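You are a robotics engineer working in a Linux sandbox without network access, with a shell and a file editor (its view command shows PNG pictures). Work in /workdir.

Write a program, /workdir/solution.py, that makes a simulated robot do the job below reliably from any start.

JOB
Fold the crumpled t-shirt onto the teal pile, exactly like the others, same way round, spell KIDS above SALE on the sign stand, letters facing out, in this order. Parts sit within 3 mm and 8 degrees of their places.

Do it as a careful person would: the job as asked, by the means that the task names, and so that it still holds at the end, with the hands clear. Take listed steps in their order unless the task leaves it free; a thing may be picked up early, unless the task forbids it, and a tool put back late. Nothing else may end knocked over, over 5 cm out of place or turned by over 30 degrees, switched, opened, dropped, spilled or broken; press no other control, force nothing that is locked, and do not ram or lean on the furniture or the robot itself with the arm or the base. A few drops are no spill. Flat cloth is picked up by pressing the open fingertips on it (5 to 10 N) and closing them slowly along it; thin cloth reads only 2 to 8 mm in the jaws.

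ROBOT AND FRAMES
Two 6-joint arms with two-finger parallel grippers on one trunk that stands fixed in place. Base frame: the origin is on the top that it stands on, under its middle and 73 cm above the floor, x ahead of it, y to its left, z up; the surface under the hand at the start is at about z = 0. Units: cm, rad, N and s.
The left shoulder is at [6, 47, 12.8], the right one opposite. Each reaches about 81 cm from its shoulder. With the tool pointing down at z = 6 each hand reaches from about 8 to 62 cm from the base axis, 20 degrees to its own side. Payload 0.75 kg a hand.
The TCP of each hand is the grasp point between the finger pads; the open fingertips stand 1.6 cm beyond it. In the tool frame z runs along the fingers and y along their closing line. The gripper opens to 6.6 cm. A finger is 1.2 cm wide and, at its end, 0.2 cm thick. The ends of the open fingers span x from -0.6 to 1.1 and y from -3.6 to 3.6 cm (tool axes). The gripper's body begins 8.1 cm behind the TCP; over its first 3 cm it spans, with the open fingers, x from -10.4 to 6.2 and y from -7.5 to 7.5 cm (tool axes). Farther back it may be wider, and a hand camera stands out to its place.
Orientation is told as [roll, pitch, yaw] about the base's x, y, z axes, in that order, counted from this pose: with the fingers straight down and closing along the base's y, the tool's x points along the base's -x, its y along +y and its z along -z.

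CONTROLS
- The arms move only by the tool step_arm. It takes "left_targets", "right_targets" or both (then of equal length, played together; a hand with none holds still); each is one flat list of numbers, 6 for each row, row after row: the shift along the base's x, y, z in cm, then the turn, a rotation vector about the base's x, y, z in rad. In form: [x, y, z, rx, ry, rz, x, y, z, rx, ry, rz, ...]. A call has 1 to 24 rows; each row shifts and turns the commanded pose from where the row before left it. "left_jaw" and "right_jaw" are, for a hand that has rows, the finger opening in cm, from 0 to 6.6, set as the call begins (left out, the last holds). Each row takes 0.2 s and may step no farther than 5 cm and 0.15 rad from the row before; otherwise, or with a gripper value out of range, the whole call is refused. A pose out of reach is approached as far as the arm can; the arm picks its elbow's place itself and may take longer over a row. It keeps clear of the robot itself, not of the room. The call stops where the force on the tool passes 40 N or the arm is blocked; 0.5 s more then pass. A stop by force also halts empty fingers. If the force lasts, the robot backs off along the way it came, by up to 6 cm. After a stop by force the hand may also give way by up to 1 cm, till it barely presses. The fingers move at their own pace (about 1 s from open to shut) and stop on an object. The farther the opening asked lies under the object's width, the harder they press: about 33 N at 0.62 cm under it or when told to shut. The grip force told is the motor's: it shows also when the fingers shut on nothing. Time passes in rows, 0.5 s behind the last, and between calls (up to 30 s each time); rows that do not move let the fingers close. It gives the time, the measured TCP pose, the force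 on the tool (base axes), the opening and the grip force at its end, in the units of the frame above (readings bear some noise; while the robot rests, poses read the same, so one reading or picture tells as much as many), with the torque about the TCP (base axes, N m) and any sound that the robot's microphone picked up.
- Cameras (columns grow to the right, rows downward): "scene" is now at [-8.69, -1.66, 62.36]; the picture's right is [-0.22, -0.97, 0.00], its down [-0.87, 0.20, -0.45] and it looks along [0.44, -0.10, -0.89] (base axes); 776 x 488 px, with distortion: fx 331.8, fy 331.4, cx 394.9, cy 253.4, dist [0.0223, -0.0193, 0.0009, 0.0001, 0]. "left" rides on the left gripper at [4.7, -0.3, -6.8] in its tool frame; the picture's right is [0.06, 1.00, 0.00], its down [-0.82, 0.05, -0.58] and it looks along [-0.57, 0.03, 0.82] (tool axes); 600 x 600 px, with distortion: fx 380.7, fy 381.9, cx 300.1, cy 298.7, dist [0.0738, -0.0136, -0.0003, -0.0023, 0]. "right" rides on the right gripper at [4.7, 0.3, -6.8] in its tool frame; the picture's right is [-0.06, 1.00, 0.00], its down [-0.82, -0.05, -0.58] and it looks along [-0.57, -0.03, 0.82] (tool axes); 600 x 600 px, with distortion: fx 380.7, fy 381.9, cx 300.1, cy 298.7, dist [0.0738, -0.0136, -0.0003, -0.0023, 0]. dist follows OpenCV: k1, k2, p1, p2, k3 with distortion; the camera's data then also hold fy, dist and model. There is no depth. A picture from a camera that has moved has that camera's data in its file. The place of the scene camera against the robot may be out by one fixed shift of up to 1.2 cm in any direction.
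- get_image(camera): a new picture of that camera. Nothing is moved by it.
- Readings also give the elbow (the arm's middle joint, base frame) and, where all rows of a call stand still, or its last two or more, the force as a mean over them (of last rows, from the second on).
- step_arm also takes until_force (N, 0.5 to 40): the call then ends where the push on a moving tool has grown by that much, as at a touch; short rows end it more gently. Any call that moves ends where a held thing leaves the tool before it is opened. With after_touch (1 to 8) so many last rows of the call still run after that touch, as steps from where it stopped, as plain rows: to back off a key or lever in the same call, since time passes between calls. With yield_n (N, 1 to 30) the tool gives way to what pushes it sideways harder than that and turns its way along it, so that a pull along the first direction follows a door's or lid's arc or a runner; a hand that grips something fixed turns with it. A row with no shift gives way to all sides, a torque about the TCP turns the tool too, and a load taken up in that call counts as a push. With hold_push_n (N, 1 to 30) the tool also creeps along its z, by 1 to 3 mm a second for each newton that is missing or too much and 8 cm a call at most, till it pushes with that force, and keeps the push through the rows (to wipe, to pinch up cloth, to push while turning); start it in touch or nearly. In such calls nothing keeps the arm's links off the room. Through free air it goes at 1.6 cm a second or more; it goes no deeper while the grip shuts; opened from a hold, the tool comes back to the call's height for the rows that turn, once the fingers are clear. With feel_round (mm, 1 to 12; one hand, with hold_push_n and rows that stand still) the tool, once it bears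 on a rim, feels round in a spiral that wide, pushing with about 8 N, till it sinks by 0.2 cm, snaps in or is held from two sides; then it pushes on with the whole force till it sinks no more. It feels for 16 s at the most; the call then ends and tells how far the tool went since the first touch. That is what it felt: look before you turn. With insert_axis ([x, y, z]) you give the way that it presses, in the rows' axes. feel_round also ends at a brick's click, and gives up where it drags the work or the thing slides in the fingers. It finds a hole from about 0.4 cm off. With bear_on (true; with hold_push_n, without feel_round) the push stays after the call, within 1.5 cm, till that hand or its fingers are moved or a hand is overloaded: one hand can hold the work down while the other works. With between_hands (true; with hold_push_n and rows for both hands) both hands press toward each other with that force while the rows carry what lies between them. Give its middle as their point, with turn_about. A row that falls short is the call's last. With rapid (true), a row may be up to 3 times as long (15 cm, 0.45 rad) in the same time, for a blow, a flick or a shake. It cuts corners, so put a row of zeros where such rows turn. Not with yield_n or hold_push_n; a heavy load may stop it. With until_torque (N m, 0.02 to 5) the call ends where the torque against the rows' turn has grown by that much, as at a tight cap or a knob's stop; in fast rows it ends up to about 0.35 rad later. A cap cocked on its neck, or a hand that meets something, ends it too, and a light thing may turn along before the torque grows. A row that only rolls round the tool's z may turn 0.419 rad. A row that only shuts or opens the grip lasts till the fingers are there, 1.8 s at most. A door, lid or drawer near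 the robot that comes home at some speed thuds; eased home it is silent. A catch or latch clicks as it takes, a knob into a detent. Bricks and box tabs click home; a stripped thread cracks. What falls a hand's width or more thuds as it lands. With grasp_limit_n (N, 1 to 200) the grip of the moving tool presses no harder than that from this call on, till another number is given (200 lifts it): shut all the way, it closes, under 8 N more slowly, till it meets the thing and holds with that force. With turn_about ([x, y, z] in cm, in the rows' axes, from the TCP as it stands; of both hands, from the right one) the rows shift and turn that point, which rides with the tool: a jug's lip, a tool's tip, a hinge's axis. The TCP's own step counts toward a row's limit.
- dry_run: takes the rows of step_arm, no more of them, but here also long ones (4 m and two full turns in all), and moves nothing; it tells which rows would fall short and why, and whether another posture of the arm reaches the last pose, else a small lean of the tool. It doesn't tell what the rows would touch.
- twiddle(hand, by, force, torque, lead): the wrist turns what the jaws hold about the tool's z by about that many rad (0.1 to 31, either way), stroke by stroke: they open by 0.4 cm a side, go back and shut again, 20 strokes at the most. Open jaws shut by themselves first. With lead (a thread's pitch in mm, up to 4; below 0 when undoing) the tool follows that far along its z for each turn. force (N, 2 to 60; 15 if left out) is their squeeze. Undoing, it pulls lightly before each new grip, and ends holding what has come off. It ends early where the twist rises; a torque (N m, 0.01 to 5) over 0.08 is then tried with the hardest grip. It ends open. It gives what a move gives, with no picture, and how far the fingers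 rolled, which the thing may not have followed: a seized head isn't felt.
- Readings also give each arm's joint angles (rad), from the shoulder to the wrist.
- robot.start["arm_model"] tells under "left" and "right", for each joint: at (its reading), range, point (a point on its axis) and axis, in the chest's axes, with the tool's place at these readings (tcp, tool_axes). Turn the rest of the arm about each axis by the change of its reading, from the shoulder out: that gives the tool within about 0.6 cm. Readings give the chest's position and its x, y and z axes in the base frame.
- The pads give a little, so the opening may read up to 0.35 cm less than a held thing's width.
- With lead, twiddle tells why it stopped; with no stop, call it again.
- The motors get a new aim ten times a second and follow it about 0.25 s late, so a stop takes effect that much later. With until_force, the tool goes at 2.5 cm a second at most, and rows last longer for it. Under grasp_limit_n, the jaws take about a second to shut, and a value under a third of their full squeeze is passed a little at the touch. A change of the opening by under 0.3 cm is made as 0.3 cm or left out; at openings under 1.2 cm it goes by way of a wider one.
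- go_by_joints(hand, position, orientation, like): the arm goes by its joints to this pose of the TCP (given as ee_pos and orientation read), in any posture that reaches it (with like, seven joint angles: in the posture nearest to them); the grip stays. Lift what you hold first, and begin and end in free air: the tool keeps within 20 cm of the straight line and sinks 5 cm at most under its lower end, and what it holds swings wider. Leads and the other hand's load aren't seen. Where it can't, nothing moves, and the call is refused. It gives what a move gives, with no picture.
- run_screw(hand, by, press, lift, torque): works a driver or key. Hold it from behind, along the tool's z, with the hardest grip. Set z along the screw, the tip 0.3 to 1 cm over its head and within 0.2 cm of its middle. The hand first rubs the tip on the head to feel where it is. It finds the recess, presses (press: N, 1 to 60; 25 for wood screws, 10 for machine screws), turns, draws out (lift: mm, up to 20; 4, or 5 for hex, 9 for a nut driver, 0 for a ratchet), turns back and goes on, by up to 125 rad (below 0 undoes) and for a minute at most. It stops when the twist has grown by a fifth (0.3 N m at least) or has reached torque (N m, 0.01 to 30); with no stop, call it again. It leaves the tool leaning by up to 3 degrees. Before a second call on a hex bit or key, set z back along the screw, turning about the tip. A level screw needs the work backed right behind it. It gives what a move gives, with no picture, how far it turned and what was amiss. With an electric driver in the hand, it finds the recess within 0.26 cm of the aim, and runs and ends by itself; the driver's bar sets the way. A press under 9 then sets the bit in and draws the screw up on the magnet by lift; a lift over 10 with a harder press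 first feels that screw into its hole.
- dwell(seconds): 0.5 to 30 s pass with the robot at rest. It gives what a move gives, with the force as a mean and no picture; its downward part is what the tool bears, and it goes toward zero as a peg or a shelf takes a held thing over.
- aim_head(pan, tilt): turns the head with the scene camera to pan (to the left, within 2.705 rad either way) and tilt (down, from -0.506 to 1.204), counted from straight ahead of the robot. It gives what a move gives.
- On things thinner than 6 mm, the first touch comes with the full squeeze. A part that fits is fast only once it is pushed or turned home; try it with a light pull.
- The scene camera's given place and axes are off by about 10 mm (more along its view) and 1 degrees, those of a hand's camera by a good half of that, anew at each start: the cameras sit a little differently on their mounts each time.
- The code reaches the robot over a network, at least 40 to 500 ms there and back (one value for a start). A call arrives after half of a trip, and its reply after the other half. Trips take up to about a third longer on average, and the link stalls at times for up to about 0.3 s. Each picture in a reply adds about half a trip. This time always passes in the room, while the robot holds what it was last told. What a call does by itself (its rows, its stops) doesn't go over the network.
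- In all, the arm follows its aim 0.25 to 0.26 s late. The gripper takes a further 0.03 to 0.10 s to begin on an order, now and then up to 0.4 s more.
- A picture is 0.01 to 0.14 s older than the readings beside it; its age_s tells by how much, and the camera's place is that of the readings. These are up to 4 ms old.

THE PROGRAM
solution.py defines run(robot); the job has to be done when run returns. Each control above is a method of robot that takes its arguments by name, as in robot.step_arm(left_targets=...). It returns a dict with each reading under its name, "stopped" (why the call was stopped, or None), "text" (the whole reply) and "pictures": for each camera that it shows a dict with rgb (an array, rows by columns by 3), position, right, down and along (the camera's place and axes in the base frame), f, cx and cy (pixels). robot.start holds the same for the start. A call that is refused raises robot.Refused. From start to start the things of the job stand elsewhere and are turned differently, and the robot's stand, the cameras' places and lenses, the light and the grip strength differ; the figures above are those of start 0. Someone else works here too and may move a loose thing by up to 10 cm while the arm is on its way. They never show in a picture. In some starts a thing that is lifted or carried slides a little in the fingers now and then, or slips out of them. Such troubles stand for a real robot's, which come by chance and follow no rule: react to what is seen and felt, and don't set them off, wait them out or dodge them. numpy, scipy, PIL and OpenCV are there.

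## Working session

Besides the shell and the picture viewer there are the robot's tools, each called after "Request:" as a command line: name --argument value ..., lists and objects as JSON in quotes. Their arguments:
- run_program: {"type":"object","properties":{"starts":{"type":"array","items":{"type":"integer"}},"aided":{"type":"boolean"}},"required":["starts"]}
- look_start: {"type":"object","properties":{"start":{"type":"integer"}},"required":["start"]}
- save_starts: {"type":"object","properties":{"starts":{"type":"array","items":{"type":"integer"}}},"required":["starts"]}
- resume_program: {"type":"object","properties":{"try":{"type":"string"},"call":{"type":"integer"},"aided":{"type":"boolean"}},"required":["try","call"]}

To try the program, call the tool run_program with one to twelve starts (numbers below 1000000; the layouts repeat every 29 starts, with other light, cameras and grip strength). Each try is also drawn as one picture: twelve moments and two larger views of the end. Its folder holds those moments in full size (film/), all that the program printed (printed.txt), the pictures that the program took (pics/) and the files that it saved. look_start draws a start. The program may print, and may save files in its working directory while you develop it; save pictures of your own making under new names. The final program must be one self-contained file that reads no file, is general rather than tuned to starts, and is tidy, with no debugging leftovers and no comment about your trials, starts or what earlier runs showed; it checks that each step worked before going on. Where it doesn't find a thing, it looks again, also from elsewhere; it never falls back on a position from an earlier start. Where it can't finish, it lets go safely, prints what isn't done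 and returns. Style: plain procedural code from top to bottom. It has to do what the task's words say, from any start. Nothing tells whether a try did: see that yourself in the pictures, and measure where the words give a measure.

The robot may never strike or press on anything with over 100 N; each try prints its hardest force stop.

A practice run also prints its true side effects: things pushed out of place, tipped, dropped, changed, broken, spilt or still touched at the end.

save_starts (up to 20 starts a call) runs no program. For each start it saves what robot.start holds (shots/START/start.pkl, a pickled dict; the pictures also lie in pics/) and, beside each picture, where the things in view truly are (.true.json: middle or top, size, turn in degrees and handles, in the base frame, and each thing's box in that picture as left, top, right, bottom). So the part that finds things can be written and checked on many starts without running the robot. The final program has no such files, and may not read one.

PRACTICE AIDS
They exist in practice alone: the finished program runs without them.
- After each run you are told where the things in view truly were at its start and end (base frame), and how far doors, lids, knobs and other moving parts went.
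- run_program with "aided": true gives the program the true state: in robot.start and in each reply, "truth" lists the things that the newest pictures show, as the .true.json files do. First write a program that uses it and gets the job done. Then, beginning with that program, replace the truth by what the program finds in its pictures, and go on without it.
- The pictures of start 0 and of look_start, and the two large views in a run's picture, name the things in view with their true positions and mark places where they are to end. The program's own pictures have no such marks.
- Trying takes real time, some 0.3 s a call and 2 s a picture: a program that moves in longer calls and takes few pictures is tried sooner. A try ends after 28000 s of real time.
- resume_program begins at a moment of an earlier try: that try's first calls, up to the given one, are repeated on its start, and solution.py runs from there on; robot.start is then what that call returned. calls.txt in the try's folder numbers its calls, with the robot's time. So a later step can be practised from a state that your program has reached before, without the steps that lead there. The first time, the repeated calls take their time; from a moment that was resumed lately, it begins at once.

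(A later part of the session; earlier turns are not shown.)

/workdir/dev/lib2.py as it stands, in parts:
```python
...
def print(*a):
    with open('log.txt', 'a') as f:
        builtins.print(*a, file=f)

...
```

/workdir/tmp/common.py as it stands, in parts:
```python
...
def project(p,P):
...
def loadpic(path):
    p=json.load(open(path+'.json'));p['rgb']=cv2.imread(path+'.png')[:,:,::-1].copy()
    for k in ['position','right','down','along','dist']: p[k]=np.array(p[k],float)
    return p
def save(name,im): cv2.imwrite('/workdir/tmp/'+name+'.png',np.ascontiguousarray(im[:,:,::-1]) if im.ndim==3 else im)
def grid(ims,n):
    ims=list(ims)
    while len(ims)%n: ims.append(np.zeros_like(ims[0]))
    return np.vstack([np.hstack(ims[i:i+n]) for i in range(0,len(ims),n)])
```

View /workdir/tmp/m.png

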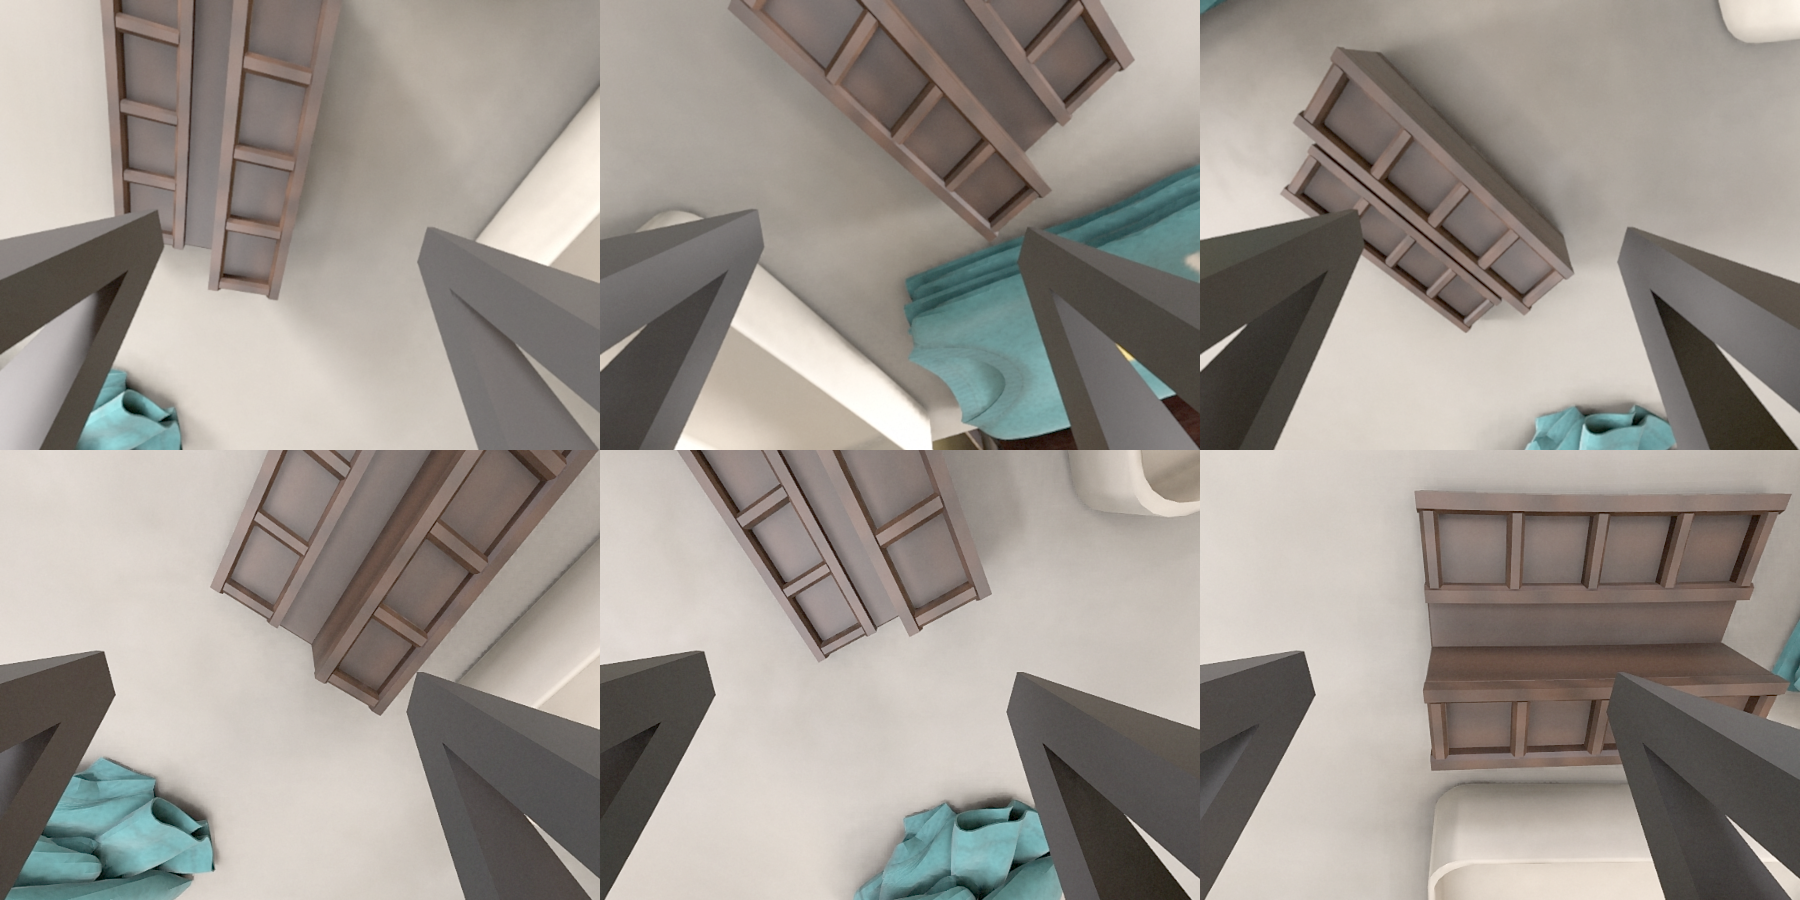

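```bash
cd /workdir/tmp; cat > fit0.py <<'EOF'
from common import *
from scipy.spatial.transform import Rotation as Rot
from scipy.ndimage import map_coordinates
from scipy.optimize import least_squares
import itertools
def stand(g):
    t0,hr,p,d,rw,dep,hd,top,L,D=g
    B=[((-L,-D,0),(L,D,t0)),((-L,D-dep,t0),(L,D,top-hr))]
    for y0,z in ((-D,t0),(D-dep,top-hr)):
        B+=[((-L,y0,z),(L,y0+rw,z+hr)),((-L,y0+dep-rw,z),(L,y0+dep,z+hr))]
        B+=[((k*p-d/2,y0+rw,z),(k*p+d/2,y0+dep-rw,z+hd)) for k in range(-2,3)]
    return np.array(B,float)
def layout(B,gap=.35):
    out=[]
    for i,(lo,hi) in enumerate(B):
        for a in range(3):
            n=max(1,int((hi-lo)[a]/gap))
            for u,v in itertools.product((0,1),repeat=2):
                for t in (np.arange(n)+.5)/n:
                    f=np.zeros(3);f[a]=t;f[(a+1)%3]=u;f[(a+2)%3]=v
                    out.append((i,a,*f))
    return np.array(out)
def pts(B,Lo):
    i=Lo[:,0].astype(int)
    return B[i,0]+Lo[:,2:]*(B[i,1]-B[i,0]),np.eye(3)[Lo[:,1].astype(int)]
def inside(B,P): return ((P[:,None]>B[None,:,0])&(P[:,None]<B[None,:,1])).all(2).any(1)
def true_edges(B,P,D):
    U,V=np.roll(D,1,1),np.roll(D,2,1)
    return sum(inside(B,P+.02*(a*U+b*V)).astype(int) for a in(-1,1) for b in(-1,1))%2==1
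def visible(B,P,eye):
    d=(eye-P)[:,None]
    a,b=(B[None,:,0]+.01-P[:,None])/d,(B[None,:,1]-.01-P[:,None])/d
    t0,t1=np.minimum(a,b).max(2),np.maximum(a,b).min(2)
    return ~((t1>np.maximum(t0,0))).any(1)
def place(q,P): return Rot.from_rotvec([q[3],q[4],0]).apply(Rot.from_euler('z',q[5]).apply(P))+q[:3]
def unplace(q,P): return Rot.from_euler('z',-q[5]).apply(Rot.from_rotvec([-q[3],-q[4],0]).apply(P-q[:3]))
def match(p,B,Lo,q,r,rim=False):
    P,D=pts(B,Lo);eye=unplace(q,p['position'])
    ok=true_edges(B,P,D)&visible(B,P,eye)
    uv=project(p,place(q,P));t=project(p,place(q,P+.1*D))-uv
    n=t[:,::-1]*[1,-1]/np.linalg.norm(t,axis=1)[:,None]
    ok&=((uv>4)&(uv<595)).all(1)
    if rim:
        sil=np.zeros((600,600),np.uint8)
        for lo,hi in B:
            c=project(p,place(q,np.array(list(itertools.product(*zip(lo,hi))))))
            cv2.fillConvexPoly(sil,cv2.convexHull(c.astype(np.int32)),1)
        at=lambda w:map_coordinates(sil,w.T[::-1],order=0,mode='nearest').astype(int)
        side=at(uv-3*n)-at(uv+3*n);ok&=side!=0;n=n*np.where(side<0,-1,1)[:,None]
    s=np.arange(-r-1,r+1.5,.5)
    w=uv[:,None]+s[None,:,None]*n[:,None]
    G=np.log(cv2.GaussianBlur(p['rgb'].astype(np.float32).mean(2),(0,0),.8)+10)
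    v=map_coordinates(G,[w[...,1],w[...,0]],order=1,mode='nearest')
    g=v[:,4:]-v[:,:-4];s=s[2:-2]
    g=g if rim else abs(g)
    k=(g*(1-.5*(s/r)**2)).argmax(1);ok&=g.max(1)>(.25 if rim else .06)
    return np.where(ok)[0],(uv+s[k][:,None]*n)[ok],n[ok]
def draw(p,B,Lo,q):
    im=(255*(p['rgb']/255.)**.6).astype(np.uint8);im=cv2.resize(im,None,fx=2,fy=2)
    P,D=pts(B,Lo);ok=true_edges(B,P,D)&visible(B,P,unplace(q,p['position']))
    for u in project(p,place(q,P[ok])): cv2.circle(im,tuple(int(v) for v in u*2+1),1,(0,255,0),-1)
    return im
if __name__=='__main__':
    g=np.array([.8,.5,3.2,.4,.5,3.6,.5,5.3,6.8,4.6]);B=stand(g);Lo=layout(B)
    V=[]
    for s in (0,9,21):
        d=pickle.load(open(f'/workdir/runs/009_start{s}/data.pkl','rb'))
        t=[t for e in d for t in e['truth'] if t['name']=='sign stand'][0]
        for e in d:
            p={k:(np.array(v) if isinstance(v,(list,tuple)) else v) for k,v in e['left'].items()}
            q0=np.array([*t['centre'][:2],0,0,0,np.radians(t['yaw'])]);q=q0.copy()
            for r,rim in ((40,1),(30,1),(20,1),(10,1),(6,1),(4,0),(3,0)):
                i,w,n=match(p,B,Lo,q,r,rim);P=pts(B,Lo)[0][i]
                q=least_squares(lambda q:np.r_[((project(p,place(q,P))-w)*n).sum(1),(q-q0)*[.3,.3,.3,10,10,10]*r/4],q,loss='cauchy',f_scale=r/4).x
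            V.append([p,q,q0,s])
    for it in range(6):
        M=[match(p,stand(g),Lo,q,4 if it<3 else 3) for p,q,_,_ in V]
        def res(x):
            P=pts(stand(np.r_[x[:7],5.3,6.8,4.6]),Lo)[0]
            return np.concatenate([((project(v[0],place(x[7+6*k:13+6*k],P[m[0]]))-m[1])*m[2]).sum(1) for k,(v,m) in enumerate(zip(V,M))])
        o=least_squares(res,np.r_[g[:7],np.concatenate([v[1] for v in V])],loss='cauchy',f_scale=1,max_nfev=6)
        g[:7]=o.x[:7]
        for k,v in enumerate(V): v[1]=o.x[7+6*k:13+6*k]
        print(g.round(2),np.median(abs(o.fun)))
    for p,q,q0,s in V:
        eye=place(q0,unplace(q,p['position']))
        print(s,'stand seen-true',(q-q0)[:3].round(2),np.degrees(q-q0)[3:].round(1),'cam true-read',(eye-p['position']).round(2))
    save('m',grid([draw(V[k][0],stand(g),Lo,V[k][1])[:700,:1100][::,::] for k in (9,11,16,19)],2))
EOF
time python fit0.py
```

```text
[1.17 0.12 3.23 0.38 0.47 3.59 0.19 5.3  6.8  4.6 ] 1.0547526392082864
[ 1.28 -0.02  3.24  0.38  0.45  3.58  0.07  5.3   6.8   4.6 ] 1.1893453740564626
[ 1.28 -0.02  3.24  0.38  0.45  3.58  0.07  5.3   6.8   4.6 ] 1.2465700981831318
[1.29 0.   3.25 0.37 0.43 3.58 0.07 5.3  6.8  4.6 ] 0.8452988271786661
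[ 1.32 -0.01  3.24  0.38  0.44  3.6   0.01  5.3   6.8   4.6 ] 0.7366036620434826
[ 1.3  -0.01  3.25  0.4   0.42  3.59  0.01  5.3   6.8   4.6 ] 0.5422790026517782
0 stand seen-true [-0.41 -0.95 -2.61] [ 1.4 -8.9  0.9] cam true-read [5.38 1.78 3.24]
0 stand seen-true [-0.62 -0.77 -2.27] [2.1 1.7 1.7] cam true-read [-0.21  1.93  2.21]
0 stand seen-true [-0.66 -1.22 -2.95] [-5.1  2.   1.5] cam true-read [-0.2  -0.92  2.99]
0 stand seen-true [-0.4   0.47 -0.73] [ 7.5 -1.9  1.4] cam true-read [1.04 2.5  1.57]
0 stand seen-true [-0.49 -0.99 -0.69] [-10.1   2.2   1.6] cam true-read [-0.44 -3.13  0.82]
0 stand seen-true [-0.6  -0.24 -1.54] [-4.7 -1.1 -3.4] cam true-read [ 1.31 -1.5   1.21]
0 stand seen-true [-0.78 -0.72 -0.74] [-30.1   8.3   0.5] cam true-read [ -3.02 -12.25  -7.14]
9 stand seen-true [-1.27 -2.45 -1.09] [-5.  -4.9 -0. ] cam true-read [ 3.9  -0.21  1.48]
9 stand seen-true [-0.85 -1.97 -1.45] [-2.8 -5.7  0.8] cam true-read [3.44 0.74 1.73]
9 stand seen-true [-0.75 -1.36 -0.53] [-3.6  3.3  1. ] cam true-read [-0.46 -0.03  0.9 ]
9 stand seen-true [-1.18 -1.52 -1.83] [-0.5  3.   2.1] cam true-read [-0.14  1.28  1.92]
9 stand seen-true [-1.14 -1.27 -1.3 ] [-2.3  4.   0. ] cam true-read [-0.53  0.33  2.07]
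9 stand seen-true [-1.85 -0.68  1.65] [-5.9  5.5  4. ] cam true-read [ 0.18 -1.01 -1.61]
9 stand seen-true [-1.31 -2.12 -0.82] [-0.8 -7.4  0.8] cam true-read [5.03 1.75 1.27]
21 stand seen-true [-0.68 -1.96 -0.15] [ -1.6 -15.5   1.6] cam true-read [8.82 1.11 1.4 ]
21 stand seen-true [-0.15 -1.66  0.45] [ -2.1 -24.7   2.1] cam true-read [10.57  0.7   0.78]
21 stand seen-true [-1.53 -0.86 -0.08] [-8.7  2.6 -0.2] cam true-read [ 0.57 -2.41 -0.44]
21 stand seen-true [ 0.59 -1.01 -1.8 ] [-3.4 -2.7  1.6] cam true-read [ 0.24 -0.29  1.39]
21 stand seen-true [-1.16  0.21 -1.39] [2.9 1.3 0.3] cam true-read [0.62 0.94 1.54]
21 stand seen-true [-0.29 -1.55  0.07] [ -2.6 -10.    2.1] cam true-read [3.35 0.79 0.38]
21 stand seen-true [-0.38 -2.12 -0.43] [-2.6 -8.1  1.7] cam true-read [4.25 1.03 1.4 ]
real	0m14.122s
user	0m18.929s
sys	0m0.324s
```

View /workdir/tmp/m.png

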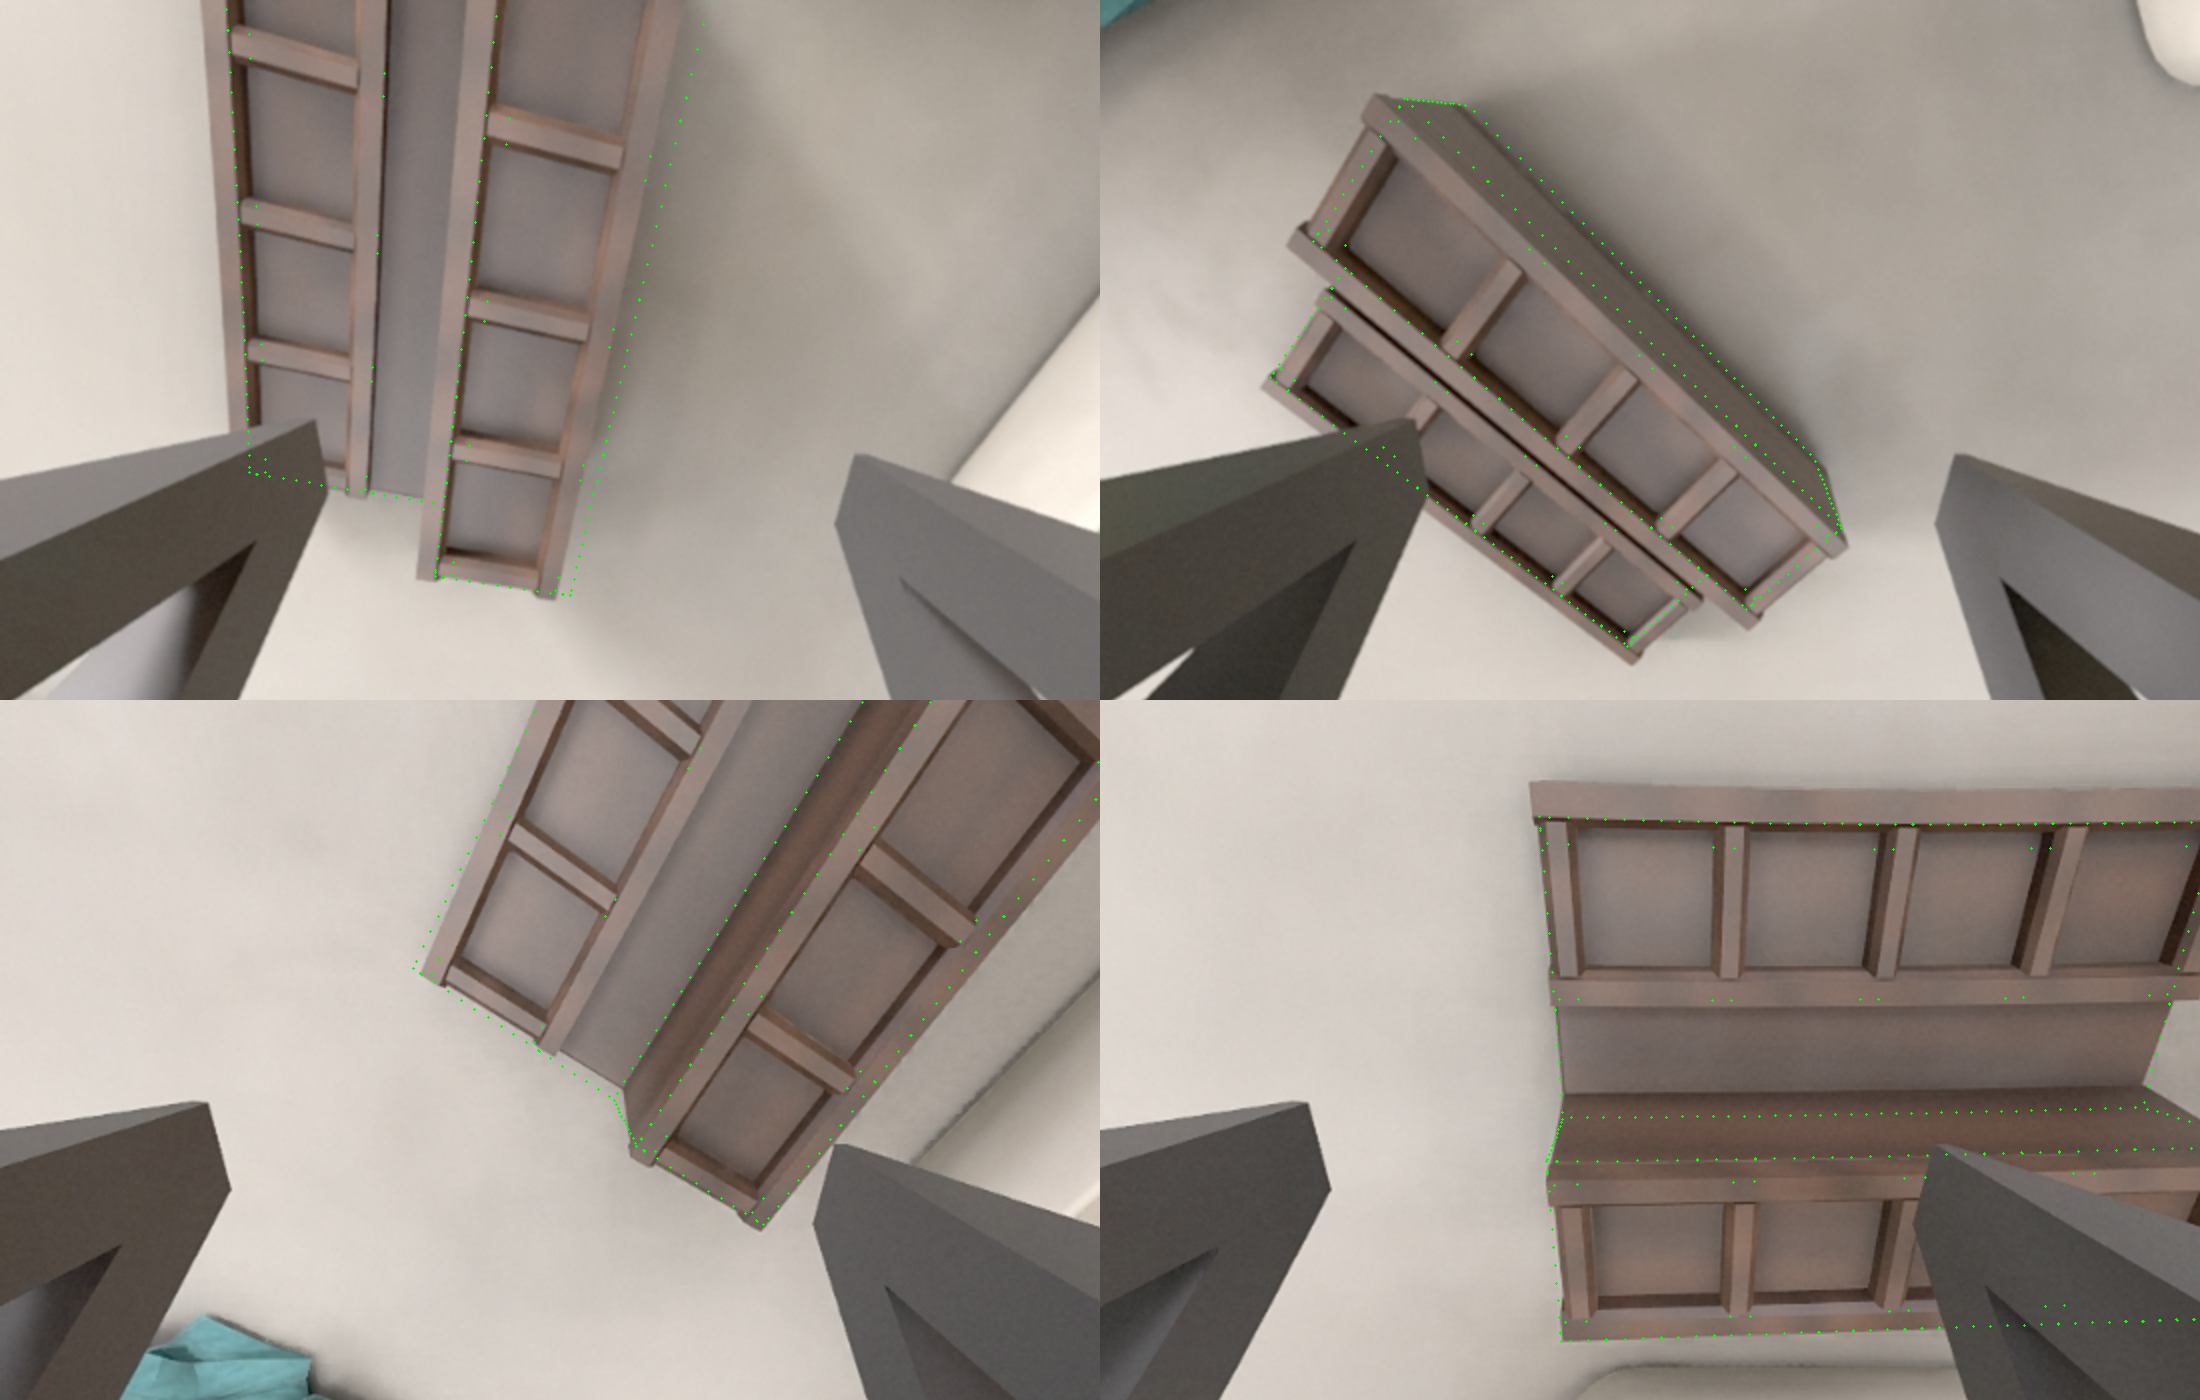

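```bash
cd /workdir/tmp; cat > fit1.py <<'EOF'
from fit0 import *
D={s:pickle.load(open(f'/workdir/runs/009_start{s}/data.pkl','rb')) for s in (9,21)}
names='y0 y1 y2 y3 y4 y5 y6 y7 z1 t0 zd p d'.split()
g0=dict(zip(names,[-4.6,-4.1,-1.5,-1,1,1.5,4.1,4.6,1.3,.8,1.3,3.2,.4]))
views=[(21,5,(1100,700),[(1530,782,'y0','z1'),(1535,817,'y1','z1'),(1551,977,'y2','z1'),(1554,1006,'y3','z1'),(1563,1094,'y4','t0'),(1546,1181,'y4',5.3),(1549,1205,'y5',5.3),(1561,1322,'y6',5.3),(1563,1340,'y7',5.3),(2144,1085,'y4','t0')]),
(9,4,(1100,0),[(1378,95,'y7',5.3),(1362,113,'y6',5.3),(1302,228,'y5',5.3),(1287,244,'y4',5.3),(1326,289,'y3','z1'),(1316,302,'y2','z1'),(1271,372,'y1','z1'),(1262,383,'y0','z1'),(1464,104,'y7',0),(1848,547,'y7',5.3),(1836,560,'y6',5.3),(1763,619,'y5',5.3),(1752,631,'y4',5.3),(1703,600,'y3','z1'),(1694,611,'y2','z1'),(1642,655,'y1','z1'),(1634,665,'y0','z1'),(1822,466,'y7',0)]),
(9,2,(0,0),[(417,579,'y4',5.3),(438,581,'y5',5.3),(537,597,'y6',5.3),(556,599,'y7',5.3),(348,495,'y2','z1'),(366,497,'y3','z1')]),
(21,2,(0,700),[(421,975,'y0','z1'),(440,987,'y1','z1'),(536,1046,'y2','z1'),(552,1056,'y3','z1'),(624,1088,'y4','t0'),(630,1153,'y4',5.3),(650,1167,'y5',5.3),(742,1222,'y6',5.3),(761,1230,'y7',5.3)])]
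V=[]
for s,i,o,L in views:
    t=[t for e in D[s] for t in e['truth'] if t['name']=='sign stand'][0]
    p={k:(np.array(v) if isinstance(v,(list,tuple)) else v) for k,v in D[s][i]['left'].items()}
    q0=np.array([*t['centre'][:2],0,0,0,np.radians(t['yaw'])])
    M=[]
    for u,v,y,z in L:
        uv=(np.array([u,v])-o-.5)/2
        sg=min((1,-1),key=lambda k:np.linalg.norm(project(p,place(q0,np.array([[k*6.8,g0[y],g0.get(z,z)]])))-uv))
        M.append((uv,sg*6.8,y,z))
    V.append((p,q0,M))
div=[(2,1,1546,822,'y1'),(2,-1,1566,822,'y1'),(2,1,1561,976,'y2'),(2,-1,1578,977,'y2'),(1,1,1726,826,'y1'),(1,-1,1747,826,'y1'),(1,1,1722,979,'y2'),(1,-1,1739,979,'y2'),(0,1,1899,828,'y1'),(0,-1,1920,828,'y1'),(0,1,1876,979,'y2'),(0,-1,1893,979,'y2'),(-1,1,2069,827,'y1'),(-1,-1,2089,827,'y1'),(-1,1,2029,976,'y2'),(-1,-1,2047,976,'y2')]
def res(x):
    g=dict(zip(names,x));r=[[(g['y0']+g['y7'])*30]]
    for k,(p,q0,M) in enumerate(V):
        q=x[13+6*k:19+6*k]
        r.append((project(p,place(q,np.array([[X,g[y],g.get(z,z)] for _,X,y,z in M])))-[m[0] for m in M]).ravel())
        r.append((q-q0)*[.3,.3,.3,5,5,5])
    r.append((project(V[0][0],place(x[13:19],np.array([[k*g['p']+s*g['d']/2,g[y],g['zd']] for k,s,_,_,y in div])))-[((u-1100.5)/2,(v-700.5)/2) for _,_,u,v,_ in div]).ravel())
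    return np.concatenate(r)
o=least_squares(res,np.r_[list(g0.values()),np.concatenate([v[1] for v in V])],loss='soft_l1')
print(dict(zip(names,o.x.round(2).tolist())),np.abs(o.fun).mean(),np.abs(o.fun).max())
for k,(p,q0,M) in enumerate(V):
    q=o.x[13+6*k:19+6*k];print((q-q0)[:3].round(2),np.degrees(q-q0)[3:].round(1),(place(q0,unplace(q,p['position']))-p['position']).round(2))
p=loadpic('/workdir/runs/017_start7/pics/192_left')
p2=loadpic('/workdir/runs/017_start7/pics/189_left')
gm=lambda im:(255*(im/255.)**.55).astype(np.uint8)
save('m',np.hstack([cv2.resize(gm(p['rgb'][:350,:450]),None,fx=2,fy=2,interpolation=cv2.INTER_CUBIC),cv2.resize(gm(p2['rgb'][:350,:450]),None,fx=2,fy=2,interpolation=cv2.INTER_CUBIC)]))
EOF
python fit1.py
```

```text
{'y0': -4.57, 'y1': -4.05, 'y2': -1.51, 'y3': -1.0, 'y4': 1.04, 'y5': 1.53, 'y6': 4.1, 'y7': 4.57, 'z1': 1.44, 't0': 0.73, 'zd': 1.43, 'p': 3.21, 'd': 0.37} 0.38681935610670615 2.629932993457487
[-1.   -1.51  0.49] [-2.6 -0.1  1.8] [ 0.86  0.85 -0.71]
[-0.83 -1.25 -0.24] [-3.5  1.3  1. ] [ 0.4  -0.24  0.75]
[-1.1  -1.31 -0.01] [-3.   1.8  1.8] [0.57 0.14 0.33]
[-1.59 -0.49  0.63] [-2.2  0.   2.3] [ 1.51 -0.18 -0.69]
```

View /workdir/tmp/m.png

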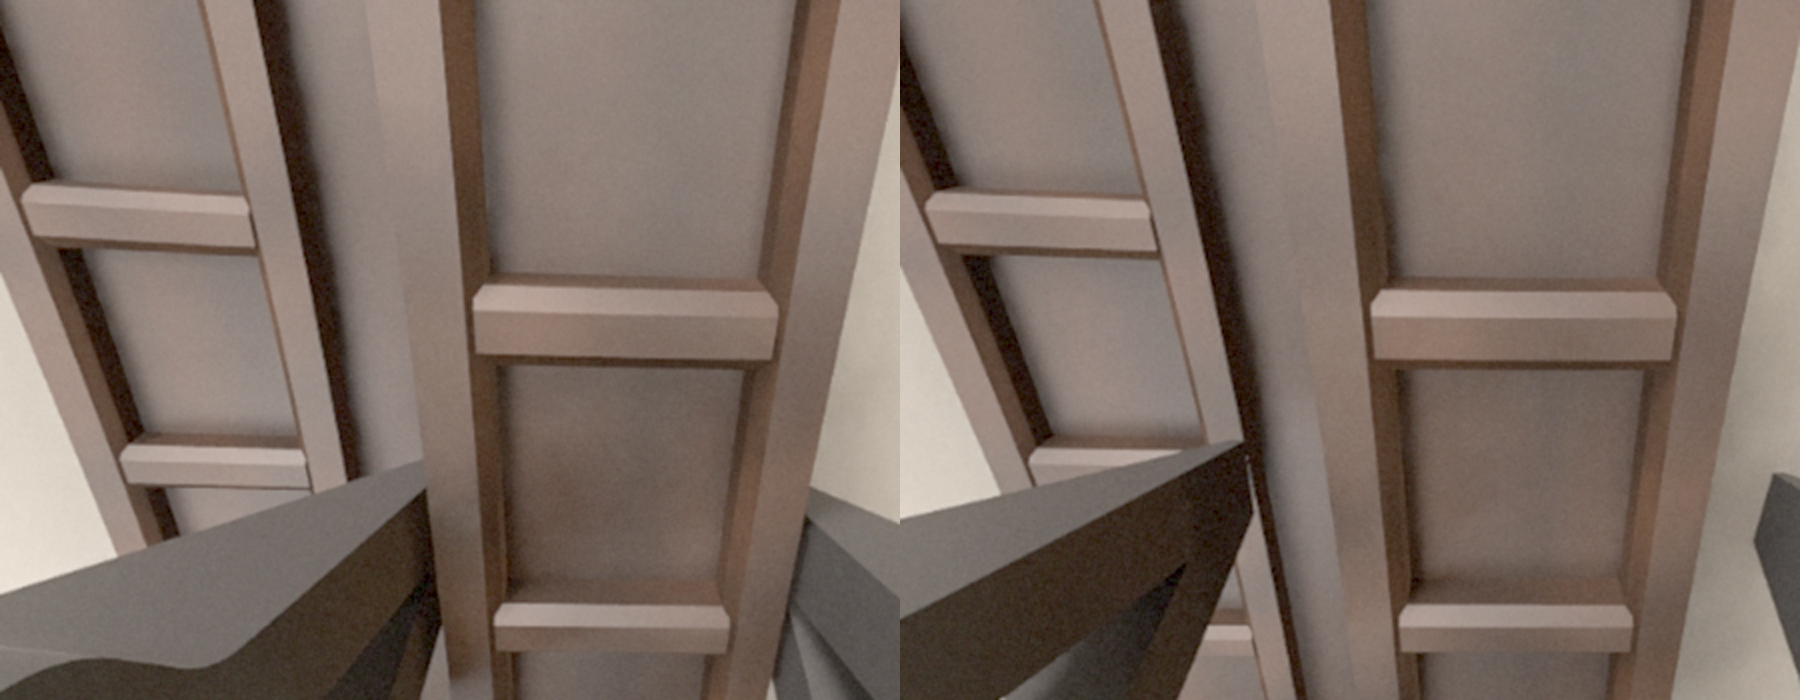

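```bash
cd /workdir; ls; cat dev/lib2.py; cat dev/e19.py
```

```text
dev
pics
runs
shots
solution.py
start0
tmp
import time, json, pickle, builtins
import numpy as np, cv2
from scipy.spatial.transform import Rotation as Rot

R0 = np.diag([-1., 1., -1.])
S = {}
SH = {'left': np.array([6., 47., 12.8]), 'right': np.array([6., -47., 12.8])}
X, Y = 0., np.pi / 2

def print(*a):
    with open('log.txt', 'a') as f:
        builtins.print(*a, file=f)

def rot_of(rpy):
    return Rot.from_euler('xyz', rpy).as_matrix() @ R0

def note(r):
    S['r'] = r
    return r

def init(robot):
    S['robot'] = robot
    note(robot.start)
    S['aim'] = {h: state(h) for h in SH}

def pose(h):
    return np.array(S['r'][h + '_ee_pos']), rot_of(S['r'][h + '_orientation'])

def wrap(a, period=2 * np.pi):
    return (a + period / 2) % period - period / 2

def unit(a):
    return np.array([np.cos(a), np.sin(a)])

def azim(h, p):
    return np.arctan2(p[1] - SH[h][1], p[0] - SH[h][0])

def tool_axes(yaw, lean):
    return Rot.from_rotvec([lean[1], -lean[0], 0]).as_matrix() @ Rot.from_euler('z', yaw).as_matrix() @ R0

def state(h):
    p, R = pose(h)
    z = R[:, 2]
    lean = z[:2] / max(np.hypot(*z[:2]), 1e-9) * np.arccos(np.clip(-z[2], -1, 1))
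    F = tool_axes(0, lean).T @ R
    az = azim(h, p)
    return np.r_[p, az + wrap(-np.arctan2(F[1, 0], F[0, 0]) - az), lean]

def can_reach(h, p, lean):
    z = tool_axes(0, lean)[:, 2]
    w = p - 20 * z - SH[h]
    d = np.linalg.norm(w)
    if not 14 < d < 58.3:
        return False
    drop = np.arcsin(w[2] / d) - np.arccos((d * d + 30 ** 2 - 30.6 ** 2) / (60 * d))
    fore = np.r_[w[:2] / np.hypot(*w[:2]) * np.cos(drop), np.sin(drop)]
    return fore @ z > np.cos(2.08)

def reaching(h, p, lean):
    lean = np.array(lean, float)
    for _ in range(40):
        w = p - 20 * tool_axes(0, lean)[:, 2]
        if w[0] > 7.8 + .235 * abs(w[1] - SH[h][1]):
            break
        lean[0] -= .02
    out = S.get('way', {}).get(h, unit(azim(h, p)))
    for t in np.arange(0, 2.3, .02):
        if can_reach(h, p, lean + t * out):
            return lean + t * out
    out = unit(azim(h, p))
    for t in np.arange(0, 2.3, .02):
        if can_reach(h, p, lean + t * out):
            return lean + t * out
    return lean

def path(ways, step=4., turn=.13, jaw=None, hold=0, **kw):
    """ways: hand -> list of (x, y, z, yaw[, lean x, lean y]); None keeps a value."""
    last = {h: S['aim'][h] for h in ways}
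    rows = {h: [] for h in ways}
    for i in range(len(next(iter(ways.values())))):
        goal = {}
        for h in ways:
            g = list(ways[h][i]) + [None, 0, 0][len(ways[h][i]) - 3:]
            goal[h] = g = np.array([a if b is None else b for a, b in zip(last[h], g)], float)
            g[4:] = reaching(h, g[:3], g[4:])
        n = max(int(np.linalg.norm(goal[h][:3] - last[h][:3]) / step) + 1 for h in ways)
        while True:
            new = {}
            for h in ways:
                way = np.linspace(last[h], goal[h], n + 1)
                for w in way[1:-1]:
                    w[4:] = reaching(h, w[:3], w[4:])
                turns = Rot.from_matrix([tool_axes(w[3], w[4:]) for w in way])
                new[h] = np.c_[np.diff(way[:, :3], axis=0), (turns[1:] * turns[:-1].inv()).as_rotvec()]
            worst = max(np.linalg.norm(v[:, 3:], axis=1).max() for v in new.values())
            if worst <= turn or n > 60:
                break
            n += 1
        for h in ways:
            rows[h] += list(new[h])
        last = goal
    for h in ways:
        rows[h] += [np.zeros(6)] * hold
    for i in range(0, len(rows[h]), 24):
        a = {h + '_targets': [float(v) for v in np.concatenate(rows[h][i:i + 24])] for h in ways}
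        if jaw is not None:
            for h in ways: a[h + '_jaw'] = jaw
        r = note(S['robot'].step_arm(**a, **kw))
        if r['stopped']:
            print('stopped', r['stopped'])
            break
    for h in ways:
        S['aim'][h] = last[h]
        if r['stopped'] or 'out of reach' in r['text']:
            S['aim'][h] = state(h)
        if np.linalg.norm(pose(h)[0] - last[h][:3]) > 1.8:
            print('SHORT', h, last[h][:3], pose(h)[0], [l for l in r['text'].split('\n') if not l.startswith(('left_', 'right_', 'chest', 'head', 't:', 'left joints', 'right joints', 'truth'))])
    return r

def move(left=None, right=None, **kw):
    return path({h: [g] for h, g in (('left', left), ('right', right)) if g is not None}, **kw)

def rest(hs, n=1, jaw=None, **kw):
    a = {h + '_targets': [0.] * 6 * n for h in hs}
    if jaw is not None:
        for h in hs: a[h + '_jaw'] = jaw
    r = note(S['robot'].step_arm(**a, **kw))
    if 'hold_push_n' in kw:
        for h in hs:
            z = pose(h)[1][:, 2]
            S['aim'][h][:3] += z * ((pose(h)[0] - S['aim'][h][:3]) @ z + .5)
    return r

def show(tag, *hs):
    r = S['r']
    for h in hs:
        print(tag, 't', r['t'], h, r[h + '_ee_pos'], r[h + '_orientation'], 'F', r[h + '_wrist_force'], 'w', r[h + '_width'], r[h + '_finger_force'])

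def pic(cam):
    r = S['robot'].get_image(camera=cam)
    S['truth'] = r.get('truth')
    return r['pictures'][cam]

def shirt():
    p = pic('scene')
    for t in S['truth']:
        if t['name'] == 'teal t-shirt':
            print('shirt', t['own_corners'], t['neck'], t['lies_open'], t['top_z'], t['corners'])
            return t

def pinch(pts, yaws, jaw=4.5, push=4., look=False, z0=2.4, above=8):
    path({h: [(*pts[h], above, yaws[h])] for h in pts}, jaw=jaw)
    path({h: [(*pts[h], z0, yaws[h])] for h in pts}, step=2)
    rest(pts, 3, hold_push_n=push)
    show('down', *pts)
    rest(pts, 4, jaw=0, hold_push_n=push)
    show('shut', *pts)
    if look:
        for h in pts: pic(h)

def lift(hs, dz, **kw):
    path({h: [S['aim'][h][:3] + [0, 0, dz]] for h in hs}, **kw)

def park():
    move(left=(25, 42, 25, 0), right=(25, -42, 25, 0))

def arc(a, b, z0=1.9, z1=2.6, k=.5, n=8):
    a, b = np.array(a, float), np.array(b, float)
    return [(*(a + (b - a) * (1 - np.cos(t)) / 2), z0 + (z1 - z0) * t / np.pi + np.sin(t) * k * np.linalg.norm(b - a)) for t in np.linspace(0, np.pi, n + 1)[1:]]

def nip(pts, outs, jaw=4.4, push=4., z0=2.8, look=False, follow=True, yaws=None, leans=None, above=8):
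    """pts: where the inner finger lands; outs: direction from it to the outer finger."""
    yaw = yaws or {h: azim(h, pts[h]) + wrap(outs[h] - Y - azim(h, pts[h]), np.pi) for h in pts}
    leans = leans or {h: (0, 0) for h in pts}
    at = {h: np.array(pts[h]) + unit(outs[h]) * jaw / 2 for h in pts}
    path({h: [(*at[h], above, yaw[h], *leans[h])] for h in pts}, jaw=jaw)
    path({h: [(*at[h], z0, yaw[h], *leans[h])] for h in pts}, step=2)
    rest(pts, 3, hold_push_n=push)
    show('down', *pts)
    if look:
        for h in pts: pic(h)
    a = {}
    for h in pts:
        d = -unit(outs[h]) * jaw / 2 * follow
        a[h + '_targets'] = [float(v) for k in (.4, .3, .3, 0, 0) for v in (*(d * k), 0, 0, 0, 0)]
        a[h + '_jaw'] = 0
        S['aim'][h][:2] += d
    note(S['robot'].step_arm(**a, hold_push_n=push))
    for h in pts:
        S['aim'][h][2] = pose(h)[0][2] - .5
    show('shut', *pts)
    if look:
        for h in pts: pic(h)

def things(*names):
    pic('scene')
    for t in S['truth']:
        if t['name'] in names: print(t['name'], t['centre'], t.get('yaw'), t.get('tilt'))

def run(robot):
    init(robot)
    H = ('left', 'right')
    c = -9.0
    def both(l, c):
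        return {'left': [(x, c + w, z, -a, lx, -ly) for x, z, w, a, lx, ly in l], 'right': [(x, c - w, z, a, lx, ly) for x, z, w, a, lx, ly in l]}
    P = np.pi
    path(both([(24, 14, 14, P, 0, .3)], c))
    nip({'left': (18.2, c + 6.0), 'right': (18.2, c - 6.2)}, {'left': Y, 'right': -Y}, jaw=4.8, yaws={'left': -P, 'right': P}, leans={'left': (0, -.2), 'right': (0, .2)}, look=True, z0=2.6)
    path(both([(19.5, 5, 6.6, P - .3, 0, .5), (23, 8.5, 7, P - .9, 0, .75), (30, 14.5, 7, P - 1.4, 0, .75), (37.5, 20, 7, P / 2, 0, .75), (45, 14, 7, 1.2, 0, .75)], c), step=2.5)
    pic('scene'); pic('left'); pic('right')
    path(both([(52, 7.5, 7, .5, 0, .75), (55.5, 3.8, 7, 0, 0, .7)], c), step=2.5)
    show('low', *H)
    pic('scene'); pic('left'); pic('right')
    rest(H, jaw=2)
    path(both([(55.5, 5, 11.5, 0, 0, .7), (52, 14, 14, 0, 0, .6)], c), step=2)
    park()
    shirt()
```

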